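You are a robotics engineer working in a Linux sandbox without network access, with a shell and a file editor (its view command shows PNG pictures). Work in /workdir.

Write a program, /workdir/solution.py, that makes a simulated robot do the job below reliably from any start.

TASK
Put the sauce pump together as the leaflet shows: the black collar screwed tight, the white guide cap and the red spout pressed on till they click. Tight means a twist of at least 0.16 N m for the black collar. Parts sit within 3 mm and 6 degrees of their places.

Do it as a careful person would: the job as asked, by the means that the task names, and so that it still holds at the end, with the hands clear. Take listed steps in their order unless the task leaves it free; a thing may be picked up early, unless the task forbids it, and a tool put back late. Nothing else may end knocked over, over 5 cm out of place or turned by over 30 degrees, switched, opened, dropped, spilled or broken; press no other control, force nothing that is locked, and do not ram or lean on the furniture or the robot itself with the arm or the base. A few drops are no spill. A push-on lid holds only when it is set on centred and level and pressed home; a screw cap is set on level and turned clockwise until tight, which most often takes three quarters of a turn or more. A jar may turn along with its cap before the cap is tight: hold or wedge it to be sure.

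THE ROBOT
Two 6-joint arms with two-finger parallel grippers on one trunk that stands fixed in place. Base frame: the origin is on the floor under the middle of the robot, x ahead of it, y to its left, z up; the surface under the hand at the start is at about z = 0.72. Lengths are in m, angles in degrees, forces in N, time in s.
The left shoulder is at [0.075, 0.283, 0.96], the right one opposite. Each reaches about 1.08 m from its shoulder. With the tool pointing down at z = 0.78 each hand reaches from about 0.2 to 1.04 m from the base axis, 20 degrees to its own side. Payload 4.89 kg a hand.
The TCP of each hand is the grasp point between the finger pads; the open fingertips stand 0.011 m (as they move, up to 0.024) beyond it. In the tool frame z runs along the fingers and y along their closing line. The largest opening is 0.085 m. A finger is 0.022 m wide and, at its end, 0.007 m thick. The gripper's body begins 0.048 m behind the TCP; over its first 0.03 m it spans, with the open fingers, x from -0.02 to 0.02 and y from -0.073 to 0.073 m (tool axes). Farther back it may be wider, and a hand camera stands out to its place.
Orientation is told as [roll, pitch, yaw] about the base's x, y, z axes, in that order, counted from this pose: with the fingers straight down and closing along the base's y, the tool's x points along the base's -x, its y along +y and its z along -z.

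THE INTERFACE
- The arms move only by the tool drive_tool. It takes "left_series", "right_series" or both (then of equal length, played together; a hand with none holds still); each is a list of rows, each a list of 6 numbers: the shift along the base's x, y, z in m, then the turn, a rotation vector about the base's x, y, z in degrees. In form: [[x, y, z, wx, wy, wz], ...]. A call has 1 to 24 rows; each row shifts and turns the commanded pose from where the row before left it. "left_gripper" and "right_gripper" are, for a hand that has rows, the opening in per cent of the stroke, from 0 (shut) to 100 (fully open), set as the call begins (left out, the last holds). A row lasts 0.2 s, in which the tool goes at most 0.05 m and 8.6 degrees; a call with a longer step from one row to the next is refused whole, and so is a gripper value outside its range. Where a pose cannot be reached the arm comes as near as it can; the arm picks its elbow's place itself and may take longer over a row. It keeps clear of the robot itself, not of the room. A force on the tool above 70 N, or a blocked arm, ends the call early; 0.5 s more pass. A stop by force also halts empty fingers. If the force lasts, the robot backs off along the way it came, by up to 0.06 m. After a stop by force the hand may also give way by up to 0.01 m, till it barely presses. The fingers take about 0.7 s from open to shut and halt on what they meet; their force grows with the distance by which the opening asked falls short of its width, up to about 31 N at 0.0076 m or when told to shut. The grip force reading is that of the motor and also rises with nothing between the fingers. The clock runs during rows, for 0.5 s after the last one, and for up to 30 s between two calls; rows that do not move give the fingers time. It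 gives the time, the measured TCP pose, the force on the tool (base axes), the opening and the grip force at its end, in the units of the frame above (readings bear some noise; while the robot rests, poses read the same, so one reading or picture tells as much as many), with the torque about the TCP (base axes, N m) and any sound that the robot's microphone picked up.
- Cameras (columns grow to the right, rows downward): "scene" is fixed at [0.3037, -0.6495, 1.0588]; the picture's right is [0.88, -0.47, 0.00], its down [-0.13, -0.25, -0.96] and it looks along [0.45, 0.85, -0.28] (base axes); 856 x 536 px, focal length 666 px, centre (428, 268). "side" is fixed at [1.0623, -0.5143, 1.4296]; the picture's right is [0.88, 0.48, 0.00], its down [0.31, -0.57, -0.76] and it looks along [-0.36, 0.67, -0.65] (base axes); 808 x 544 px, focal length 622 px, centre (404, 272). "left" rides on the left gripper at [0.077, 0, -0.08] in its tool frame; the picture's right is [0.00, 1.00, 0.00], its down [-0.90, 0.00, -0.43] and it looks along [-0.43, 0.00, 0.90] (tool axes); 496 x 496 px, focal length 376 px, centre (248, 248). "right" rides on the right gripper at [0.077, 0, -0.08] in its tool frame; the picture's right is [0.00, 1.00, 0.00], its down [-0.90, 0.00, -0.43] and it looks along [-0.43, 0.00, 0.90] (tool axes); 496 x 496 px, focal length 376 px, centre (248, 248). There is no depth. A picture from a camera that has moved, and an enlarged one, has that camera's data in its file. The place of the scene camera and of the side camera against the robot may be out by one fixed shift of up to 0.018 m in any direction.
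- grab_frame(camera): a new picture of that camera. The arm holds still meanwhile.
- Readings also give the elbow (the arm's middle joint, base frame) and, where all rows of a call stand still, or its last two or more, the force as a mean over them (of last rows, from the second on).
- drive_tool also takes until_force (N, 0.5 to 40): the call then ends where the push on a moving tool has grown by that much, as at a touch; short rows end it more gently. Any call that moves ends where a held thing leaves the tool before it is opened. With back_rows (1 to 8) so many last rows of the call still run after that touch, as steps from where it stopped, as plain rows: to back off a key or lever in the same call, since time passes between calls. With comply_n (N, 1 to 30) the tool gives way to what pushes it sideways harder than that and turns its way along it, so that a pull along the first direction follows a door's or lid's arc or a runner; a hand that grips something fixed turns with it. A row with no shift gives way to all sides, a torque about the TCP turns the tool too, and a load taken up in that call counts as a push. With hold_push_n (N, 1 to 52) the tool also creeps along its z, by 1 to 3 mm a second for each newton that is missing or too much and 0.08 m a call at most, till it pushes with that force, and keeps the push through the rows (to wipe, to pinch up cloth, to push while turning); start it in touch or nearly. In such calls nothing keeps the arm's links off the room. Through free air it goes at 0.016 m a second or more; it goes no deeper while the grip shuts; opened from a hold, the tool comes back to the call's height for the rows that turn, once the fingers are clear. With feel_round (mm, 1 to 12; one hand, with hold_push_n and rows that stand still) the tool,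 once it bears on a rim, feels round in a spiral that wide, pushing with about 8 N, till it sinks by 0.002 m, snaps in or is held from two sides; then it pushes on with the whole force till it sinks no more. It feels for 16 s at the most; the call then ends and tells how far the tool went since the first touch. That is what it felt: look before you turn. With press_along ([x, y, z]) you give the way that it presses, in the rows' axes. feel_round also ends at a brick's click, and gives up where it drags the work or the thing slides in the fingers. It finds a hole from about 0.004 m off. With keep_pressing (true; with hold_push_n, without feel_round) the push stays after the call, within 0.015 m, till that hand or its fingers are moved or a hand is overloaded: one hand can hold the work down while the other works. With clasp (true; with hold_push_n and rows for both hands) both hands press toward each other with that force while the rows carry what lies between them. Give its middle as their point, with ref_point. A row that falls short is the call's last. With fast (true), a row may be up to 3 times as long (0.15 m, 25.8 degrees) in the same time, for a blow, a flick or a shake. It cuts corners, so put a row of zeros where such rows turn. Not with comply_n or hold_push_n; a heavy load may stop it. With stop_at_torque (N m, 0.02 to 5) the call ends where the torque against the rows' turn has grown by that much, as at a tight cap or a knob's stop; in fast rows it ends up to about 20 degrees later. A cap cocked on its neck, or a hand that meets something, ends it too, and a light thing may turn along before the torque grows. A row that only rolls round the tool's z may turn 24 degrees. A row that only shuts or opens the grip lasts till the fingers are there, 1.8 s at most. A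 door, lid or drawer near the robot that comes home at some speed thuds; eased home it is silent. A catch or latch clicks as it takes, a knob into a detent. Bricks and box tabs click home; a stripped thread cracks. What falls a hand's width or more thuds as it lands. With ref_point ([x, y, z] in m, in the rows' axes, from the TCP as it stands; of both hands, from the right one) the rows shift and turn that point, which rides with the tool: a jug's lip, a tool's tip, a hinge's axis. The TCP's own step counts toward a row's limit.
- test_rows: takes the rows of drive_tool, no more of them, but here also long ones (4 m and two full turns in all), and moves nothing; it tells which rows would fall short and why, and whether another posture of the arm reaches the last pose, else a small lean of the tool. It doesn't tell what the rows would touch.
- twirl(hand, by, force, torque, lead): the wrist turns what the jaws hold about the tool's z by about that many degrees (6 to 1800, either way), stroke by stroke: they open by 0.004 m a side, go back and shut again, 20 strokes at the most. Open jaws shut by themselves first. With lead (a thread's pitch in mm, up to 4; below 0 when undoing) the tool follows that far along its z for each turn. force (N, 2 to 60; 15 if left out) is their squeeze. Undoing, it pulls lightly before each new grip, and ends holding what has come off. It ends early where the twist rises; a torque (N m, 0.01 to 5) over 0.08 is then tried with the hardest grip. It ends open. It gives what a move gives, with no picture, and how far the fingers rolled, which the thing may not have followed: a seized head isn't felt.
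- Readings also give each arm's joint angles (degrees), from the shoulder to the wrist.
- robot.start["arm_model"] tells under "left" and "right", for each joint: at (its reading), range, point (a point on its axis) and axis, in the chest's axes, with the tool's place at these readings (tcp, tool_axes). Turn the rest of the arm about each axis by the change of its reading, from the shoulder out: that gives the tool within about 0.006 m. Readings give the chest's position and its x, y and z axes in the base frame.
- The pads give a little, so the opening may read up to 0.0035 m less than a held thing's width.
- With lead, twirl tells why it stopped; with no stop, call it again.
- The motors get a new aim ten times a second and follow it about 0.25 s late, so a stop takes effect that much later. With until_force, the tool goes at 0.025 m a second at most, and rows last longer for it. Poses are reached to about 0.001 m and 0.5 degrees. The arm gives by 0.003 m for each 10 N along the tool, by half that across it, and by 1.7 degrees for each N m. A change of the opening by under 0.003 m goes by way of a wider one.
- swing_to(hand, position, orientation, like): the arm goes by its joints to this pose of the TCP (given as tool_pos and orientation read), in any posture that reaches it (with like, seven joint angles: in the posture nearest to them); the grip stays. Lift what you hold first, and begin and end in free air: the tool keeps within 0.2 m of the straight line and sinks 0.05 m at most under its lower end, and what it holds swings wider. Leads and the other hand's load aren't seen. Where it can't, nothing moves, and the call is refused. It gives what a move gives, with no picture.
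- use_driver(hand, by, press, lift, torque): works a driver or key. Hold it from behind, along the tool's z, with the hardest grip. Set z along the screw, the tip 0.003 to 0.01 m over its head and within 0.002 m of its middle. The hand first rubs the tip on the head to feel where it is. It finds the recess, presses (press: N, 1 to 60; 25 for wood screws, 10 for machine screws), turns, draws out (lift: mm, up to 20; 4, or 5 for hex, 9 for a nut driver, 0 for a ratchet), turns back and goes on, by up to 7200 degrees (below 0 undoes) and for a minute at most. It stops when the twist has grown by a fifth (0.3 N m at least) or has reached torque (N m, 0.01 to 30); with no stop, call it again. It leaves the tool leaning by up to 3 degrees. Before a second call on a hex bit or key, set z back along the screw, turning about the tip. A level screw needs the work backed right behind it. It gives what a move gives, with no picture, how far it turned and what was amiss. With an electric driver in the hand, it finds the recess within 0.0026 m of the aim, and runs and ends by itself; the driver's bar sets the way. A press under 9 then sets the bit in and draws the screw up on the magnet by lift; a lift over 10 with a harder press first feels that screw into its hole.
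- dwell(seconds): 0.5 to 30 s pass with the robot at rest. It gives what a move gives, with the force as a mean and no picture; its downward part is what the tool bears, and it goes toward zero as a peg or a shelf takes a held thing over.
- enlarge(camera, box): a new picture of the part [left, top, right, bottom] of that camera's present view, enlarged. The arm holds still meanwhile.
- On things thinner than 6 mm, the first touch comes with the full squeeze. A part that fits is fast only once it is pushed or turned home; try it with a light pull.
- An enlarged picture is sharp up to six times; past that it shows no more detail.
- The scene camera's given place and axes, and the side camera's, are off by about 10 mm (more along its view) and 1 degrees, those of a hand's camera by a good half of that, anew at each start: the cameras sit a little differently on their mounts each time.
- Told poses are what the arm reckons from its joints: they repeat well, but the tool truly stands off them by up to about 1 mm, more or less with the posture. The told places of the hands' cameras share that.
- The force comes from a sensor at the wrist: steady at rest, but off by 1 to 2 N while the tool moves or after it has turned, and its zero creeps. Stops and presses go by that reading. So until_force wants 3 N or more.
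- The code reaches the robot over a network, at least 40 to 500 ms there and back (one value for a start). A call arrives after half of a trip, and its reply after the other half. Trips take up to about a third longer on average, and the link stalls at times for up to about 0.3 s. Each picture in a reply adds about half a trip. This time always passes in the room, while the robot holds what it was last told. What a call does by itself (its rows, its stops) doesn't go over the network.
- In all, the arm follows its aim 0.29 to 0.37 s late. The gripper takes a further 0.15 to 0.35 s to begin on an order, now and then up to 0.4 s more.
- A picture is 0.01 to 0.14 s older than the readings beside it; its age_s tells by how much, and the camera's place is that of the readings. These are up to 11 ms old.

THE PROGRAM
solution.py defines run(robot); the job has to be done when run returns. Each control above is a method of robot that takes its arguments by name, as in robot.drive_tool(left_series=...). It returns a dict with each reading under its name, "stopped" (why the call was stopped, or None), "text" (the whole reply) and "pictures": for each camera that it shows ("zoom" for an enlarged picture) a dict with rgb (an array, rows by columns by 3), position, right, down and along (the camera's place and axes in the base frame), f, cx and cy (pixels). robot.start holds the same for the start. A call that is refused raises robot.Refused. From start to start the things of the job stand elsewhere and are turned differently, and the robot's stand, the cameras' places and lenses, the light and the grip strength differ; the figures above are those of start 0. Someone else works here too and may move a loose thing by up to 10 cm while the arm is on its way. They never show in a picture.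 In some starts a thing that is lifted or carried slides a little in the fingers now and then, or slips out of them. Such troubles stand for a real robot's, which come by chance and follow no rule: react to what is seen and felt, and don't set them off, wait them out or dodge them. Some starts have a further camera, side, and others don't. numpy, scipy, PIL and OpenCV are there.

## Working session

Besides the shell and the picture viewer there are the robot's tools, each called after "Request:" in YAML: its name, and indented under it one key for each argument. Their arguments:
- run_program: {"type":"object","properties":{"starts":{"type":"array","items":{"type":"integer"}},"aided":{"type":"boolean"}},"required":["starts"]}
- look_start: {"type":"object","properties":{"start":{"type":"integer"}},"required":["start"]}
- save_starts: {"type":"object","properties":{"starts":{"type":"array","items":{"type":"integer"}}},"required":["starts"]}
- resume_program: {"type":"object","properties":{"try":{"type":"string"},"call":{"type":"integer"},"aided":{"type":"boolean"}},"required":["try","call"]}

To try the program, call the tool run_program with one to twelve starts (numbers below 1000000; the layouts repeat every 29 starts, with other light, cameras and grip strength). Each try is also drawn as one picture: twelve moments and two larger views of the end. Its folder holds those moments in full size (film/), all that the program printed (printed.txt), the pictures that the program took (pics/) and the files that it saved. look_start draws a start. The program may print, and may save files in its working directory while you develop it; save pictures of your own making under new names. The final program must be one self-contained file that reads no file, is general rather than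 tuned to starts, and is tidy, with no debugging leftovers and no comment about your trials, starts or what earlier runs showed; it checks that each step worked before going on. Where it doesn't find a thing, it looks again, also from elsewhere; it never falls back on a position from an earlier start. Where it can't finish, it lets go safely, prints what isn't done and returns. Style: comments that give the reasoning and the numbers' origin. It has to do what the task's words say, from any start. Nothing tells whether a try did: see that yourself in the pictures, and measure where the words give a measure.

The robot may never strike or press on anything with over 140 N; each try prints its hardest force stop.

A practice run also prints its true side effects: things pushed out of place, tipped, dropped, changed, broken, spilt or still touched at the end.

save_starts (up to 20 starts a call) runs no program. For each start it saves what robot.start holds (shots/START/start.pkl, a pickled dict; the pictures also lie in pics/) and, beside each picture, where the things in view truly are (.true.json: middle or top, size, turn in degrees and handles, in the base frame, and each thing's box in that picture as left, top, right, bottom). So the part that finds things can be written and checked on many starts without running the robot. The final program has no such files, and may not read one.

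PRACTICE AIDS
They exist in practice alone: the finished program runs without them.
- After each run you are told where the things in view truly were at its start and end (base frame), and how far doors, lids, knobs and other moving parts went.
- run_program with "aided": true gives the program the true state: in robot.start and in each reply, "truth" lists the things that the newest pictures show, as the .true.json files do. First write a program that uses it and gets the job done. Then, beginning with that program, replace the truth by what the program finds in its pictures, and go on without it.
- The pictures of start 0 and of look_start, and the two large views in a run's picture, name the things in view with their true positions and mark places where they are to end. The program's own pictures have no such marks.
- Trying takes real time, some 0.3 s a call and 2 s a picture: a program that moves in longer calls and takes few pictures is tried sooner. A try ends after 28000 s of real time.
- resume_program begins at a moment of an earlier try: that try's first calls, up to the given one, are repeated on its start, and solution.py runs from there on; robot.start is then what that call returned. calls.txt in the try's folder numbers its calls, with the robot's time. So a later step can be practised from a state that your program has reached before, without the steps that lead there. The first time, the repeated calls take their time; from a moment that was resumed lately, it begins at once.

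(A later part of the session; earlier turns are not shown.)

View /workdir/tmp/m1.png

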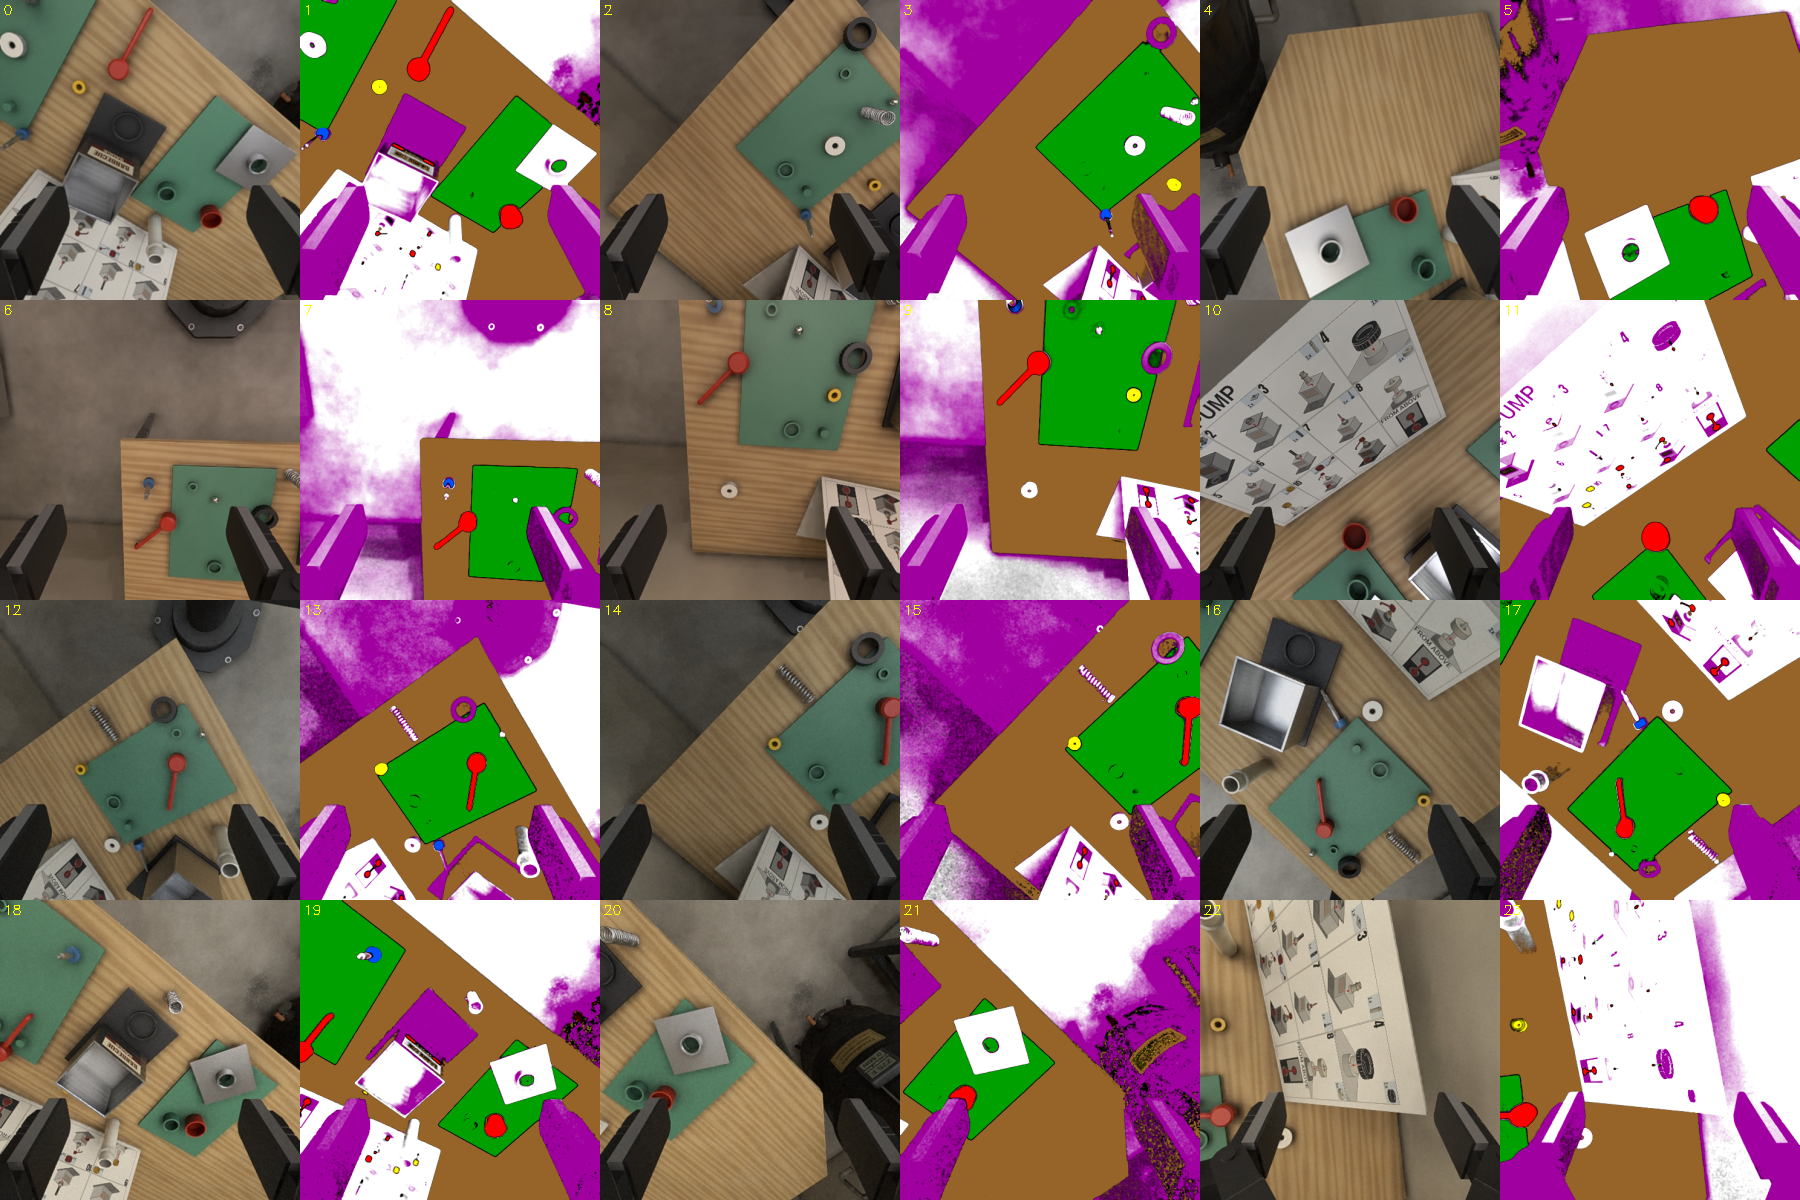

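```bash
cd /workdir && ls -la src tmp data | head -120 && cat src/a_base.py src/b_solids.py
```

```text
data:
total 234328
drwxr-xr-x 2 agent agent     4096 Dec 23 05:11 .
drwxr-xr-x 9 agent agent     4096 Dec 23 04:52 ..
-rw-r--r-- 1 agent agent     2682 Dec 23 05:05 ba.pkl
-rw-r--r-- 1 agent agent     6773 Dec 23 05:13 mounts.pkl
-rw-r--r-- 1 agent agent 13201875 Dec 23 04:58 s0.pkl
-rw-r--r-- 1 agent agent 10255021 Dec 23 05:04 s1.pkl
-rw-r--r-- 1 agent agent 11413214 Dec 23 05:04 s10.pkl
-rw-r--r-- 1 agent agent 11613295 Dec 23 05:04 s11.pkl
-rw-r--r-- 1 agent agent 12936624 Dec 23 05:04 s12.pkl
-rw-r--r-- 1 agent agent 10106148 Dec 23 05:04 s13.pkl
-rw-r--r-- 1 agent agent 13270761 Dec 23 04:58 s14.pkl
-rw-r--r-- 1 agent agent 12556155 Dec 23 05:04 s15.pkl
-rw-r--r-- 1 agent agent 11263067 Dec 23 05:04 s16.pkl
-rw-r--r-- 1 agent agent 10637417 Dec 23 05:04 s17.pkl
-rw-r--r-- 1 agent agent 11985803 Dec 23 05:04 s18.pkl
-rw-r--r-- 1 agent agent 12372008 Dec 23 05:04 s19.pkl
-rw-r--r-- 1 agent agent 12586035 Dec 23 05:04 s2.pkl
-rw-r--r-- 1 agent agent 12450109 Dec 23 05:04 s3.pkl
-rw-r--r-- 1 agent agent 12042934 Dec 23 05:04 s4.pkl
-rw-r--r-- 1 agent agent 14568730 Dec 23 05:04 s5.pkl
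-rw-r--r-- 1 agent agent 12194662 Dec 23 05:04 s6.pkl
-rw-r--r-- 1 agent agent 13345083 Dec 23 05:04 s7.pkl
-rw-r--r-- 1 agent agent 10295131 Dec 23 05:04 s8.pkl
-rw-r--r-- 1 agent agent 10792889 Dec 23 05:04 s9.pkl

src:
total 76
drwxr-xr-x 2 agent agent  4096 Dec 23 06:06 .
drwxr-xr-x 9 agent agent  4096 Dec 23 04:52 ..
-rw-r--r-- 1 agent agent  6683 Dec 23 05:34 a_base.py
-rw-r--r-- 1 agent agent  5366 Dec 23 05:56 b_solids.py
-rw-r--r-- 1 agent agent 10200 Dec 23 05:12 c_views.py
-rw-r--r-- 1 agent agent  6096 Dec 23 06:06 d_parts.py
-rw-r--r-- 1 agent agent  8065 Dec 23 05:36 e_arm.py
-rw-r--r-- 1 agent agent  6888 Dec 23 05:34 f_plan.py
-rw-r--r-- 1 agent agent  1187 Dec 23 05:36 g_scene.py
-rw-r--r-- 1 agent agent 10001 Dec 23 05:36 h_job.py

tmp:
total 5164
drwxr-xr-x 2 agent agent    4096 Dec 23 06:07 .
drwxr-xr-x 9 agent agent    4096 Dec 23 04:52 ..
-rw-r--r-- 1 agent agent  444070 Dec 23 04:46 a.png
-rw-r--r-- 1 agent agent    2269 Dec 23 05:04 ba.py
-rw-r--r-- 1 agent agent     414 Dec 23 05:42 build.py
-rw-r--r-- 1 agent agent    1823 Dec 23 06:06 c1.py
-rw-r--r-- 1 agent agent    1161 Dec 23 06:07 c2.py
-rw-r--r-- 1 agent agent    2663 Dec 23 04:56 collect.py
-rw-r--r-- 1 agent agent    1166 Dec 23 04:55 cov.py
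-rw-r--r-- 1 agent agent    3490 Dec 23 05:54 dev.py
-rw-r--r-- 1 agent agent    3091 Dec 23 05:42 devkit.py
-rw-r--r-- 1 agent agent    7175 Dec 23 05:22 exp1.py
-rw-r--r-- 1 agent agent    1654 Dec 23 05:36 exp2.py
-rw-r--r-- 1 agent agent    1056 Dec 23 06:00 exp3.py
-rw-r--r-- 1 agent agent 2454092 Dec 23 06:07 m1.png
-rw-r--r-- 1 agent agent 2267705 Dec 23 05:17 m2.png
-rw-r--r-- 1 agent agent     890 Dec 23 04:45 mont.py
-rw-r--r-- 1 agent agent    1053 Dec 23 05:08 t1.py
-rw-r--r-- 1 agent agent    1637 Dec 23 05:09 t2.py
-rw-r--r-- 1 agent agent     340 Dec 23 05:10 t3.py
-rw-r--r-- 1 agent agent     409 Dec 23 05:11 t4.py
-rw-r--r-- 1 agent agent    4160 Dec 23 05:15 t5.py
-rw-r--r-- 1 agent agent    1092 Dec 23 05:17 t6.py
-rw-r--r-- 1 agent agent    2070 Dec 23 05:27 t7.py
-rw-r--r-- 1 agent agent     853 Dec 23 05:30 t8.py
-rw-r--r-- 1 agent agent     804 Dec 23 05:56 t9.py
-rw-r--r-- 1 agent agent     614 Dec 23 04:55 tk.py
-rw-r--r-- 1 agent agent     642 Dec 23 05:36 tp.py
-rw-r--r-- 1 agent agent     872 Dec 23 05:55 v1.py
from typing import NamedTuple

import cv2
import numpy as np
from scipy import ndimage
from scipy.spatial.transform import Rotation

UP = np.array([0.0, 0.0, 1.0])
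TOOL_DOWN = np.diag([-1.0, 1.0, -1.0])      # the tool's axes at orientation [0, 0, 0]


# ---------------------------------------------------------------- geometry

def unit(v):
    v = np.asarray(v, float)
    return v / np.maximum(np.linalg.norm(v, axis=-1, keepdims=True), 1e-12)


def turn(axis, degrees):
    return Rotation.from_rotvec(unit(axis) * np.radians(degrees)).as_matrix()


def heading(degrees):
    return np.array([np.cos(np.radians(degrees)), np.sin(np.radians(degrees)), 0.0])


def bearing(v):
    return float(np.degrees(np.arctan2(v[1], v[0])))


def angle_between(a, b):
    return float(np.degrees(np.arccos(np.clip(unit(a) @ unit(b), -1, 1))))


def wrap(degrees, period=360.0):
    return (degrees + period / 2) % period - period / 2


def align(a, b):
    """The least rotation that takes direction a to direction b."""
    axis = np.cross(a, b)
    if np.linalg.norm(axis) < 1e-9:
        axis = np.cross(a, [1.0, 0.01, 0.0])
    return turn(axis, angle_between(a, b))


def frame(rotation=np.eye(3), origin=(0, 0, 0)):
    pose = np.eye(4)
    pose[:3, :3], pose[:3, 3] = rotation, origin
    return pose


def inverse(pose):
    return frame(pose[:3, :3].T, -pose[:3, :3].T @ pose[:3, 3])


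def apply(pose, points):
    return np.asarray(points, float) @ pose[:3, :3].T + pose[:3, 3]


def shifted(pose, shift):
    return frame(pose[:3, :3], pose[:3, 3] + shift)


def nudged(pose, step):
    """The pose shifted by step[:3] and turned by step[3:] (radians), both in its own axes."""
    return pose @ frame(Rotation.from_rotvec(step[3:]).as_matrix(), step[:3])


def difference(a, b):
    """The row (shift, rotation vector in degrees) that leads from pose a to pose b."""
    spin = Rotation.from_matrix(b[:3, :3] @ a[:3, :3].T).as_rotvec(degrees=True)
    return np.r_[b[:3, 3] - a[:3, 3], spin]


# ---------------------------------------------------------------- the arms

class Kinematics:
    """Forward and inverse kinematics of one arm, from robot.start["arm_model"]."""

    JOINTS = [0, 1, 3, 4, 5, 6]             # the third of the seven readings is a dummy

    def __init__(self, start, hand):
        model = start["arm_model"][hand]
        chest = frame(np.array(start["chest axes"]).T, start["chest position"])
        self.home = np.array(model["at"])[self.JOINTS]
        self.range = np.array(model["range"])[self.JOINTS]
        self.points = apply(chest, model["point"])[self.JOINTS]
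        self.axes = unit(np.array(model["axis"]) @ chest[:3, :3].T)[self.JOINTS]
        self.tool = chest @ frame(Rotation.from_matrix(np.array(model["tool_axes"]).T).as_matrix(),
                                  model["tcp"])
        p, a = self.points, self.axes
        self.base = p[0]
        wrist = p[5] + a[5] * ((p[4] - p[5]) @ a[5])        # where the last two axes cross
        self.hand_length = np.linalg.norm(wrist - self.tool[:3, 3])
        self.wrist_length = (wrist - p[4]) @ a[4]
        self.offset = (wrist - self.base) @ a[1]
        self.links = [self._in_plane(p[2] - p[1], a[1]), self._in_plane(p[3] - p[2], a[1])]

    @staticmethod
    def _in_plane(v, normal):
        return v - normal * (v @ normal)

    @staticmethod
    def _angle(a, b, axis):
        """Signed angles in degrees from a to b about axis (all broadcast)."""
        along = np.sum(a * axis, -1) * np.sum(b * axis, -1)
        return np.degrees(np.arctan2(np.sum(np.cross(a, b) * axis, -1), np.sum(a * b, -1) - along))

    def link_poses(self, q):
        """How each link has moved from the start, for joint sets q (n by 6): n by 6 by 4 by 4."""
        q = np.atleast_2d(q)
        moved, out = np.tile(np.eye(4), (len(q), 1, 1)), []
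        for j in range(6):
            step = np.tile(np.eye(4), (len(q), 1, 1))
            step[:, :3, :3] = Rotation.from_rotvec(
                np.radians(q[:, j] - self.home[j])[:, None] * self.axes[j]).as_matrix()
            step[:, :3, 3] = self.points[j] - step[:, :3, :3] @ self.points[j]
            moved = moved @ step
            out.append(moved)
        return np.stack(out, 1)

    def forward(self, q):
        return self.link_poses(q)[:, 5] @ self.tool

    def solve(self, poses):
        """Joints (n by 6, NaN where out of reach) for tool poses, in the start's kind of posture."""
        poses = np.asarray(poses).reshape(-1, 4, 4)
        a, z = self.axes, poses[:, :3, 2]
        wrist = poses[:, :3, 3] - self.hand_length * z
        reach = wrist - self.base
        with np.errstate(invalid="ignore"):
            azimuth = (np.arctan2(reach[:, 1], reach[:, 0])
                       - np.arcsin(self.offset / np.hypot(reach[:, 0], reach[:, 1])))
            out = np.stack([np.cos(azimuth), np.sin(azimuth), 0 * azimuth], 1)
            side = np.cross(UP, out)
            axis5 = unit(np.cross(z, side)) * np.sign(np.cross(self.tool[:3, 2], a[1]) @ a[4])
            span = wrist - self.wrist_length * axis5 - self.base
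            r, h = np.sum(span * out, 1), span[:, 2]
            upper, fore = (np.linalg.norm(link) for link in self.links)
            bend = np.arccos((r * r + h * h - upper ** 2 - fore ** 2) / (2 * upper * fore))
            lean = np.arctan2(r, h) - np.arctan2(fore * np.sin(bend), upper + fore * np.cos(bend))
        change = np.zeros((len(poses), 6))
        change[:, 0] = self._angle(a[1], side, a[0])
        change[:, 1] = np.degrees(lean) - self._angle(UP, self.links[0], a[1])
        change[:, 2] = np.degrees(bend) - self._angle(self.links[0], self.links[1], a[1])
        pitch = self._angle(UP, axis5, side) - self._angle(UP, a[4], a[1])
        change[:, 3] = (pitch - change[:, 1] - change[:, 2]) * np.sign(a[3] @ a[1])
        change[:, 4] = self._angle(side, z, axis5) - self._angle(a[1], self.tool[:3, 2], a[4])
        change[:, 5] = ((self._angle(axis5, poses[:, :3, 0], z) - self._angle(a[4], self.tool[:3, 0], self.tool[:3, 2]))
                        * np.sign(a[5] @ self.tool[:3, 2]))
        middle = self.range.mean(1)
        return middle + wrap(self.home + change - middle)

    def margin(self, q):
        """Degrees left to the nearest joint limit or singular posture; negative if there are none."""
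        q = np.atleast_2d(q)
        room = np.minimum(q - self.range[:, 0], self.range[:, 1] - q).min(1)
        # The arm is singular with the elbow straight and with the fifth joint at 0 or 180 degrees.
        room = np.minimum(room, np.minimum(q[:, 2] - 8, np.minimum(q[:, 4], 180 - q[:, 4]) - 15))
        return np.nan_to_num(room, nan=-1.0)


# ---------------------------------------------------------------- shapes

class Tube:
    """A tube or cylinder about the z axis of its own frame."""

    def __init__(self, radius, z0, z1, bore=0.0, at=np.eye(4)):
        self.radius, self.z0, self.z1, self.bore, self.at = radius, z0, z1, bore, at
        self.middle = apply(at, [0, 0, (z0 + z1) / 2])
        self.extent = np.hypot(radius, (z1 - z0) / 2)

    def distance(self, points):
        p = apply(inverse(self.at), points)
        r = np.hypot(p[..., 0], p[..., 1])
        across = np.maximum(r - self.radius, self.bore - r) if self.bore else r - self.radius
        along = np.maximum(self.z0 - p[..., 2], p[..., 2] - self.z1)
        return np.hypot(np.maximum(across, 0), np.maximum(along, 0)) + np.minimum(np.maximum(across, along), 0)

    def hides(self, points, eye, grow):
        p = apply(inverse(self.at), points)
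        ray = apply(inverse(self.at), eye) - p + 1e-12
        t = np.sort([(self.z0 - grow - p[:, 2]) / ray[:, 2], (self.z1 + grow - p[:, 2]) / ray[:, 2]], 0)
        t0, t1 = np.maximum(t[0], 0), np.minimum(t[1], 1)
        nearest = np.clip(-np.sum(p[:, :2] * ray[:, :2], 1) / np.sum(ray[:, :2] ** 2, 1), t0, t1)
        r0, r1, least = (np.linalg.norm(p[:, :2] + s[:, None] * ray[:, :2], axis=1) for s in (t0, t1, nearest))
        return (t0 < t1) & (least < self.radius + grow) & (np.maximum(r0, r1) > (self.bore - grow) * (self.bore > 0))

    def corners(self):
        return apply(self.at, np.vstack([circle(self.radius, z, 24)[0] for z in (self.z0, self.z1)]))


class Box:
    """A box between two corners in its own frame."""

    def __init__(self, low, high, at=np.eye(4)):
        self.half = np.abs(np.subtract(high, low)) / 2
        self.at = at @ frame(origin=np.add(low, high) / 2)
        self.middle, self.extent = self.at[:3, 3], np.linalg.norm(self.half)

    def distance(self, points):
        d = np.abs(apply(inverse(self.at), points)) - self.half
        return np.linalg.norm(np.maximum(d, 0), axis=-1) + np.minimum(d.max(-1), 0)

    def hides(self, points, eye, grow):
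        p = apply(inverse(self.at), points)
        ray = apply(inverse(self.at), eye) - p + 1e-12
        t = np.sort([(-self.half - grow - p) / ray, (self.half + grow - p) / ray], 0)
        return np.maximum(t[0].max(1), 0) < np.minimum(t[1].min(1), 1)

    def corners(self):
        return apply(self.at, (np.indices((2, 2, 2)).reshape(3, 8).T * 2 - 1) * self.half)


def circle(radius, z, count, centre=(0, 0)):
    """Points and tangents of a level circle."""
    a = (np.arange(count) + 0.5) * 2 * np.pi / count
    return (np.c_[centre[0] + radius * np.cos(a), centre[1] + radius * np.sin(a), np.full(count, z)],
            np.c_[-np.sin(a), np.cos(a), np.zeros(count)])


def segment(a, b, count):
    a, b = np.asarray(a, float), np.asarray(b, float)
    return a + np.outer((np.arange(count) + 0.5) / count, b - a), np.tile(unit(b - a), (count, 1))


def rectangle(x0, x1, y0, y1, z):
    corners = [(x0, y0, z), (x1, y0, z), (x1, y1, z), (x0, y1, z)]
    return list(zip(corners, corners[1:] + corners[:1]))


class Shape:
    """A rigid thing: solids that take up room, and the edges that a camera sees of it.

    circles are (radius, z) or (radius, z, centre); lines are (a, b); rods are (a, b, radius) and
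    show as two outlines."""

    def __init__(self, solids, circles=(), lines=(), rods=()):
        self.solids, self.circles, self.lines, self.rods = solids, circles, lines, rods
        corners = np.vstack([s.corners() for s in solids])
        self.corners = corners
        self.middle = (corners.min(0) + corners.max(0)) / 2
        self.extent = np.linalg.norm(corners - self.middle, axis=1).max()

    def distance(self, points):
        return np.min([s.distance(points) for s in self.solids], 0)

    def hides(self, points, eye, grow=0.0):
        return np.any([s.hides(points, eye, grow) for s in self.solids], 0)

    def edges(self, eye, pitch):
        """Points and tangents, about pitch apart, of the edges that can be seen from eye."""
        def count(length):
            return int(np.ceil(length / pitch))

        found = [circle(c[0], c[1], max(12, count(2 * np.pi * c[0])), *c[2:]) for c in self.circles]
        found += [segment(a, b, count(np.linalg.norm(np.subtract(a, b)))) for a, b in self.lines]
        for a, b, radius in self.rods:
            axis = unit(np.subtract(b, a))
            out = eye - a - axis * ((eye - a) @ axis)
            sine = radius / np.linalg.norm(out)
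            for side in (-1, 1) if sine < 0.9 else ():
                shift = radius * (sine * unit(out) + side * np.sqrt(1 - sine ** 2) * np.cross(axis, unit(out)))
                found.append(segment(a + shift, b + shift, count(np.linalg.norm(np.subtract(a, b)))))
        points, tangents = (np.vstack(part) for part in zip(*found))
        seen = ~self.hides(points, eye, -0.0003)
        return points[seen], tangents[seen]


class Ball(Shape):
    def __init__(self, radius):
        super().__init__([Tube(0.94 * radius, 0.06 * radius, 1.94 * radius)])
        self.radius = radius

    def edges(self, eye, pitch):
        points, tangents = circle(self.radius, 0, max(16, int(2 * np.pi * self.radius / pitch)))
        facing = align(UP, eye - self.middle).T
        return points @ facing + self.middle, tangents @ facing
```

```bash
cd /workdir && cat src/c_views.py src/d_parts.py
```

```text
# ---------------------------------------------------------------- pictures

# The hand cameras' nominal place in the tool frame: its columns are right, down and along.
MOUNT = frame(np.array([[0, 1, 0], [-0.9026, 0, -0.4305], [-0.4305, 0, 0.9026]]).T, [0.077, 0, -0.08])
PICTURE, FOCAL = 496, 376.0


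def look_up(image, uv):
    """The image's values at pixel places uv (any shape by 2); zero outside of it."""
    flat = (uv.reshape(-1, 2) - 0.5).astype(np.float32)
    padded = np.resize(flat, (-(-len(flat) // 1024) or 1, 1024, 2))
    values = cv2.remap(image, padded, None, cv2.INTER_LINEAR)
    return values.reshape(-1, *image.shape[2:])[:len(flat)].reshape(uv.shape[:-1] + image.shape[2:])


class View:
    """One picture of a hand camera, with the camera's true place and what stands in its way."""

    def __init__(self, picture, mount, blockers=()):
        axes = Rotation.from_matrix(np.array([picture[k] for k in ("right", "down", "along")]).T).as_matrix()
        self.tool = frame(axes, picture["position"]) @ inverse(MOUNT)
        self.pose = self.tool @ mount
        self.eye = self.pose[:3, 3]
        self.rgb = picture["rgb"]
        self.size = np.array(self.rgb.shape[1::-1])
        self.f, self.centre = picture["f"], np.array([picture["cx"], picture["cy"]])
        self.blockers = [(shape, self.tool @ at) for shape, at in blockers]
        # Edges are measured in log brightness, which makes them alike in light and in shade.
        self.smooth = cv2.GaussianBlur(np.log(self.rgb.astype(np.float32) + 25), (0, 0), 0.9)
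        self._grain = {}

    def project(self, points):
        p = apply(inverse(self.pose), points)
        return self.centre + self.f * p[..., :2] / np.maximum(p[..., 2:], 1e-3)

    def rays(self, uv):
        uv = np.asarray(uv, float)
        return np.concatenate([(uv - self.centre) / self.f, np.ones_like(uv[..., :1])], -1) @ self.pose[:3, :3].T

    def on_level(self, uv, z):
        rays = self.rays(uv)
        return self.eye + rays * ((z - self.eye[2]) / rays[..., 2:])

    def scale(self, point):
        """Pixels to the metre at this point."""
        return self.f / max((point - self.eye) @ self.pose[:3, 2], 0.02)

    def sees(self, points, others=(), border=3):
        """Which points lie in the picture and behind none of the others, (shape, pose) each."""
        uv = self.project(points)
        seen = np.all((uv > border) & (uv < self.size - border), -1)
        for grow, things in ((0.002, self.blockers), (-0.0003, others)):
            for shape, pose in things:
                if seen.any():
                    back = inverse(pose)
                    seen[seen] = ~shape.hides(apply(back, points[seen]), apply(back, self.eye), grow)
        return seen

    def outline(self, shape, pose, pixels, others=()):
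        """A shape's visible edge points, some pixels apart: in its frame, and their picture normals."""
        pitch = pixels / self.scale(apply(pose, shape.middle))
        points, tangents = shape.edges(apply(inverse(pose), self.eye), pitch)
        way = self.project(apply(pose, points + 1e-4 * tangents)) - self.project(apply(pose, points))
        seen = self.sees(apply(pose, points), others)
        return points[seen], unit(way[seen])[:, ::-1] * [1, -1]

    def grain(self, blur):
        """How clearly, and which way, an edge runs at each pixel: cosine and sine of twice its angle."""
        blur = round(blur * 2) / 2
        if blur not in self._grain:
            dx, dy = (cv2.Sobel(self.smooth, -1, *d, scale=1 / 8) for d in ((1, 0), (0, 1)))
            xx, yy, xy = (dx * dx).sum(2), (dy * dy).sum(2), (dx * dy).sum(2)
            field = np.dstack([xx - yy, 2 * xy]) / (xx + yy + 0.04 ** 2)[..., None]
            self._grain[blur] = cv2.GaussianBlur(field, (0, 0), blur) if blur else field
        return self._grain[blur]

    def edge_match(self, uv, normals, blur=0.0):
        """From -1 to 1: how well the picture's edges at uv agree with these normals."""
        double = np.c_[normals[:, 0] ** 2 - normals[:, 1] ** 2, 2 * normals[:, 0] * normals[:, 1]]
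        return np.sum(look_up(self.grain(blur), uv) * double, -1)

    def find_edges(self, uv, normals, reach):
        """For each point, the offset along its normal to the likeliest edge nearby, and its clearness."""
        steps = np.arange(-int(reach) - 3, int(reach) + 4)
        along = uv[:, None, None] + steps[None, :, None, None] * normals[:, None, None]
        along = along + np.array([-1.5, 0, 1.5])[:, None] * (normals[:, ::-1] * [1, -1])[:, None, None]
        colours = look_up(self.smooth, np.clip(along, 0.5, self.size - 0.5)).mean(2)
        slope = np.linalg.norm(colours[:, 2:] - colours[:, :-2], axis=2) / 2
        before, here, after = slope[:, :-2], slope[:, 1:-1], slope[:, 2:]
        clear = here ** 2 / (here ** 2 + 0.04 ** 2) * ((here >= before) & (here > after))
        offset = steps[2:-2] + 0.5 * (before - after) / np.minimum(before - 2 * here + after, -1e-9)
        best = np.argmax(clear * here ** 0.3 * np.exp(-np.clip(offset / reach, -9, 9) ** 2), 1)
        rows = np.arange(len(uv))
        return np.clip(offset[rows, best], -reach - 2, reach + 2), clear[rows, best]


def fit_pose(shape, pose, views, freedom, reach, others=(), expected=None):
    """Moves a shape until its edges lie on those of the pictures.

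    freedom holds the standard deviations of the three shifts (m) and three turns (degrees) about
    the expected pose, in the shape's axes; reach is how far (m) edges are first sought.
    Returns the pose and the share of the shape's visible edges that the pictures bear out."""
    expected = pose if expected is None else expected
    stiffness = 1 / np.maximum(np.r_[freedom[:3], np.radians(freedom[3:])], 1e-7)
    share = 0.0
    for shrink in (1, 1, 0.7, 0.5, 0.35, 0.25, 0.15, 0.1):
        slopes, offsets, weights, widths = [], [], [], []
        for view in views:
            points, normals = view.outline(shape, pose, 4, others)
            if len(points) < 4:
                continue
            uv = view.project(apply(pose, points))
            pixels = max(reach * shrink * view.scale(apply(pose, shape.middle)), 1.8)
            offset, clear = view.find_edges(uv, normals, pixels)
            moved = [view.project(apply(nudged(pose, step), points)) for step in np.eye(6) * 1e-5]
            slopes.append(np.sum((np.array(moved) - uv) * normals, 2).T / 1e-5)
            offsets.append(offset)
            weights.append(clear)
            widths.append(np.full(len(uv), pixels / 2.5))
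        if not slopes:
            return pose, 0.0
        slope, offset, clear, width = (np.concatenate(x) for x in (slopes, offsets, weights, widths))
        gap = inverse(pose) @ expected
        pull = np.r_[gap[:3, 3], Rotation.from_matrix(gap[:3, :3]).as_rotvec()]
        step = np.zeros(6)
        for _ in range(4):
            # Neighbouring edge points err alike, so each counts as a measurement of only 3 pixels.
            weight = clear / (1 + ((offset - slope @ step) / width) ** 2) ** 2 / np.maximum(width, 3) ** 2
            step = np.linalg.solve(slope.T @ (slope * weight[:, None]) + np.diag(stiffness ** 2),
                                   slope.T @ (offset * weight) + stiffness ** 2 * pull)
        pose = nudged(pose, step)
        share = float(np.mean(clear * (np.abs(offset - slope @ step) < np.maximum(width * 1.5, 1.2))))
    return pose, share


def lattice(step, x, y, z=0.0):
    """Shifts on a grid of this step, out to x, y and z either way."""
    ticks = [np.arange(-int(half / step + 1e-6), int(half / step + 1e-6) + 1) * step for half in (x, y, z)]
    return np.stack(np.meshgrid(*ticks, indexing="ij"), -1).reshape(-1, 3)


def match_shifts(shape, pose, shifts, views, step, others=()):
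    """How well the shape's edges match the pictures at each shift of a grid with this step."""
    total, count = np.zeros(len(shifts)), 1e-9
    for view in views:
        scale = view.scale(apply(pose, shape.middle))
        points, normals = view.outline(shape, pose, max(4, scale * shape.extent / 12), others)
        if len(points):
            blur = 0.35 * step * scale
            uv = view.project(apply(pose, points)[None] + shifts[:, None])
            total += view.edge_match(uv, normals, blur).sum(1) * np.hypot(1, blur / 2)
            count += len(points)
    return total / count


def best_apart(scores, places, apart, count):
    """Indices of the best scores whose places lie apart from each other."""
    scores, chosen = np.array(scores, float), []
    while len(chosen) < count and np.isfinite(scores).any():
        chosen.append(int(np.argmax(scores)))
        scores[np.linalg.norm(places - places[chosen[-1]], axis=1) < apart] = -np.inf
    return chosen


def pad_edges():
    """The straight edges of the wide open finger pads, in the tool frame (measured on zoomed pictures)."""
    one = [((0.011, 0.0491, 0.005), (0.011, 0.0491, -0.025)), ((0.011, 0.0441, 0.005), (0.011, 0.0441, -0.025)),
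           ((-0.011, 0.0426, 0.005), (-0.011, 0.0426, -0.025)), ((-0.005, 0.0426, 0.0113), (0.005, 0.0426, 0.0113)),
           ((0.0095, 0.0435, 0.00987), (0.0095, 0.048, 0.00987)), ((0.011, 0.0446, -0.02615), (0.011, 0.048, -0.02615))]
    return Shape([Box((0, 0, 0), (1e-3, 1e-3, 1e-3))], lines=one + [np.multiply(line, (1, -1, 1)) for line in one])


def measure_mount(pictures):
    """Where a hand camera truly sits on its tool, from pictures of its open fingers, and how sure that is."""
    views = [View(picture, MOUNT) for picture in pictures]
    for view in views:
        view.pose, view.eye = MOUNT, MOUNT[:3, 3]
    pads, shifts, fits = pad_edges(), lattice(0.002, 0.022, 0.022, 0.022), []
    for k in best_apart(match_shifts(pads, np.eye(4), shifts, views, 0.002), shifts, 0.003, 12):
        near = shifts[k] + lattice(0.0005, 0.002, 0.002, 0.002)
        start = frame(origin=near[np.argmax(match_shifts(pads, np.eye(4), near, views, 0.0005))])
        fits.append(fit_pose(pads, start, views, [0.01] * 3 + [1] * 3, 0.001))
        if fits[-1][1] > 0.9:
            break
    pose, share = max(fits, key=lambda fit: fit[1])
    return inverse(pose) @ MOUNT, share


# ---------------------------------------------------------------- the things
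# All sizes were measured on enlarged pictures. A thing's origin is the middle of its foot, z is up
# as it is fitted, and x points from the pot's axis to the cup's seat and along the spout.

def washer(radius, height, hole, chamfer, depth):
    return Shape([Tube(radius, 0, height - depth, hole), Tube(radius, 0, height, chamfer)],
                 [(radius, height), (chamfer, height), (hole, height - depth), (radius, 0), (chamfer, 0)],
                 rods=[(UP * 0, UP * height, radius)])


def board(half_x, half_y, pegs):
    """A green board with pegs, (x, y, radius, bore, height) each."""
    return Shape([Box((-half_x, -half_y, 0), (half_x, half_y, 0.008))]
                 + [Tube(radius, 0, height, bore, frame(origin=(x, y, 0))) for x, y, radius, bore, height in pegs],
                 [(r, height, (x, y)) for x, y, radius, bore, height in pegs for r in (radius, bore) if r],
                 rectangle(-half_x, half_x, -half_y, half_y, 0.008))


def leaflet():
    """A sheet that leans back by 30 degrees on a stand; its origin is the middle of its front edge."""
    slope = frame(turn([1, 0, 0], 60))
    return Shape([Box((-0.2105, 0, -0.003), (0.2105, 0.305, 0), slope), Box((-0.2105, 0, 0), (0.2105, 0.193, 0.002)),
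                  Box((-0.2105, 0.15, 0), (0.2105, 0.18, 0.24))],
                 lines=[apply(slope, line) for line in rectangle(-0.2105, 0.2105, 0.001, 0.305, 0)])


TABLE = 0.72
SHAPES = {
    "leaflet": leaflet(),
    "parts board": board(0.1095, 0.1497, [(0.0656, -0.1065, 0.009, 0.006, 0.0123), (0, 0.1054, 0.0172, 0.0132, 0.018),
                                          (-0.065, 0.1053, 0.0083, 0, 0.028)]),
    "lid board": board(0.0997, 0.1497, [(0.0447, 0.0808, 0.0207, 0.0168, 0.0327)]),
    "pot": Shape([Box((-0.06, s * 0.057, 0), (0.06, s * 0.06, 0.105)) for s in (-1, 1)]
                 + [Box((s * 0.057, -0.06, 0), (s * 0.06, 0.06, 0.105)) for s in (-1, 1)]
                 + [Box((-0.068, -0.072, 0), (0.148, 0.072, 0.008)),
                    Tube(0.0303, 0, 0.013, 0.027, frame(origin=(0.109, 0, 0)))],
                 [(0.0303, 0.013, (0.109, 0)), (0.027, 0.013, (0.109, 0))],
                 rectangle(-0.06, 0.06, -0.06, 0.06, 0.105) + rectangle(-0.057, 0.057, -0.057, 0.057, 0.105)
                 + rectangle(-0.068, 0.148, -0.072, 0.072, 0.008)
                 + [((x, y, 0.01), (x, y, 0.105)) for x in (-0.06, 0.06) for y in (-0.06, 0.06)]),
    "lid": Shape([Box((-0.062, -0.062, 0.0086), (0.062, 0.062, 0.0106)), Box((-0.056, -0.056, 0), (0.056, 0.056, 0.009)),
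                  Tube(0.021, 0.01, 0.0267, 0.0166), Tube(0.021, 0.01, 0.029, 0.0178)],
                 [(0.021, 0.029), (0.0178, 0.029), (0.0166, 0.0267), (0.021, 0.0106)],
                 rectangle(-0.062, 0.062, -0.062, 0.062, 0.0106), [(UP * 0.0106, UP * 0.029, 0.021)]),
    "barrel": Shape([Tube(0.016, 0.0045, 0.125, 0.0129), Tube(0.016, 0.0045, 0.126, 0.0136), Tube(0.012, 0, 0.006),
                     Tube(0.0205, 0.102, 0.105, 0.015)],
                    [(0.016, 0.126), (0.0136, 0.126), (0.0129, 0.125), (0.0205, 0.105), (0.0205, 0.102),
                     (0.016, 0.0045), (0.016, 0.105)],
                    rods=[(UP * 0.0045, UP * 0.102, 0.016), (UP * 0.105, UP * 0.126, 0.016)]),
    "collar": washer(0.0264, 0.018, 0.0165, 0.0175, 0.001),
    "ball": Ball(0.008),
    "spring": Shape([Tube(0.0117, 0.0015, 0.0832, 0.0097), Tube(0.0108, 0, 0.002, 0.0106)],
                    [(0.0117, 0.0015), (0.0117, 0.0834), (0.0096, 0.083)], rods=[(UP * 0.0015, UP * 0.0834, 0.0117)]),
    "piston": Shape([Tube(0.0125, 0.002, 0.014), Tube(0.005, 0, 0.0705), Tube(0.0033, 0, 0.082)],
                    [(0.0125, 0.014), (0.0125, 0.002), (0.005, 0.014), (0.005, 0.0705), (0.0023, 0.083)],
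                    rods=[(UP * 0.002, UP * 0.014, 0.0125), (UP * 0.014, UP * 0.0705, 0.005),
                          (UP * 0.0705, UP * 0.082, 0.0033)]),
    "cap": washer(0.0195, 0.013, 0.0054, 0.007, 0.0016),
    "ring": washer(0.012, 0.014, 0.0055, 0.0065, 0.001),
    "cup": Shape([Tube(0.0255, 0.0015, 0.03, 0.0224), Tube(0.024, 0, 0.003)],
                 [(0.0255, 0.03), (0.0224, 0.03), (0.0255, 0.0015), (0.0224, 0.003)],
                 rods=[(UP * 0.0015, UP * 0.03, 0.0255)]),
    "spout": Shape([Tube(0.019, 0, 0.023), Tube(0.015, 0, 0.027), Box((0.02, -0.0035, 0.012), (0.112, 0.0035, 0.0185)),
                    Tube(0.004, 0, 0.015, at=frame(origin=(0.112, 0, 0)))],
                   [(0.019, 0.023), (0.019, 0), (0.015, 0.027)],
                   rods=[(UP * 0, UP * 0.023, 0.019), (np.array([0.02, 0, 0.016]), np.array([0.108, 0, 0.0146]), 0.0047)]),
}


class Step(NamedTuple):
    """How a part is held and where it goes. Heights are those of its foot over the pot's."""
    width: float        # between the fingers
    grips: tuple        # heights on the part at which to grip it; only the first serves for fitting it
    period: int         # degrees after which it looks the same again, 0 if it is round
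    lean: int           # how far the hand may lean against its axis while fitting it
    mate: str           # what it has to line up with
    entry: float        # where it first meets its mate
    home: float         # where the hand lets go of it
    across: float = 0   # how far from the pot's axis it belongs


STEPS = {
    "lid": Step(0.042, (0.0226,), 90, 30, "pot", 0.105, 0.0964),
    "barrel": Step(0.032, (0.117, 0.085, 0.06), 0, 30, "lid", 0.1254, 0.0235),
    "collar": Step(0.053, (0.0095,), 0, 0, "barrel", 0.1495, 0.115),
    "ball": Step(0.016, (0.008,), 0, 30, "barrel", 0.1495, 0.149),
    "spring": Step(0.0235, (0.075, 0.045), 0, 30, "barrel", 0.1495, 0.0915),
    "piston": Step(0.010, (0.062, 0.035), 0, 30, "barrel", 0.1495, 0.1167),
    "cap": Step(0.039, (0.0075,), 0, 0, "piston", 0.2, 0.142),
    "ring": Step(0.024, (0.0075,), 0, 15, "piston", 0.2, 0.155),
    "cup": Step(0.051, (0.021,), 0, 45, "pot", 0.013, 0.01, 0.109),
    "spout": Step(0.038, (0.012,), 360, 0, "piston", 0.2, 0.1875),
}
```

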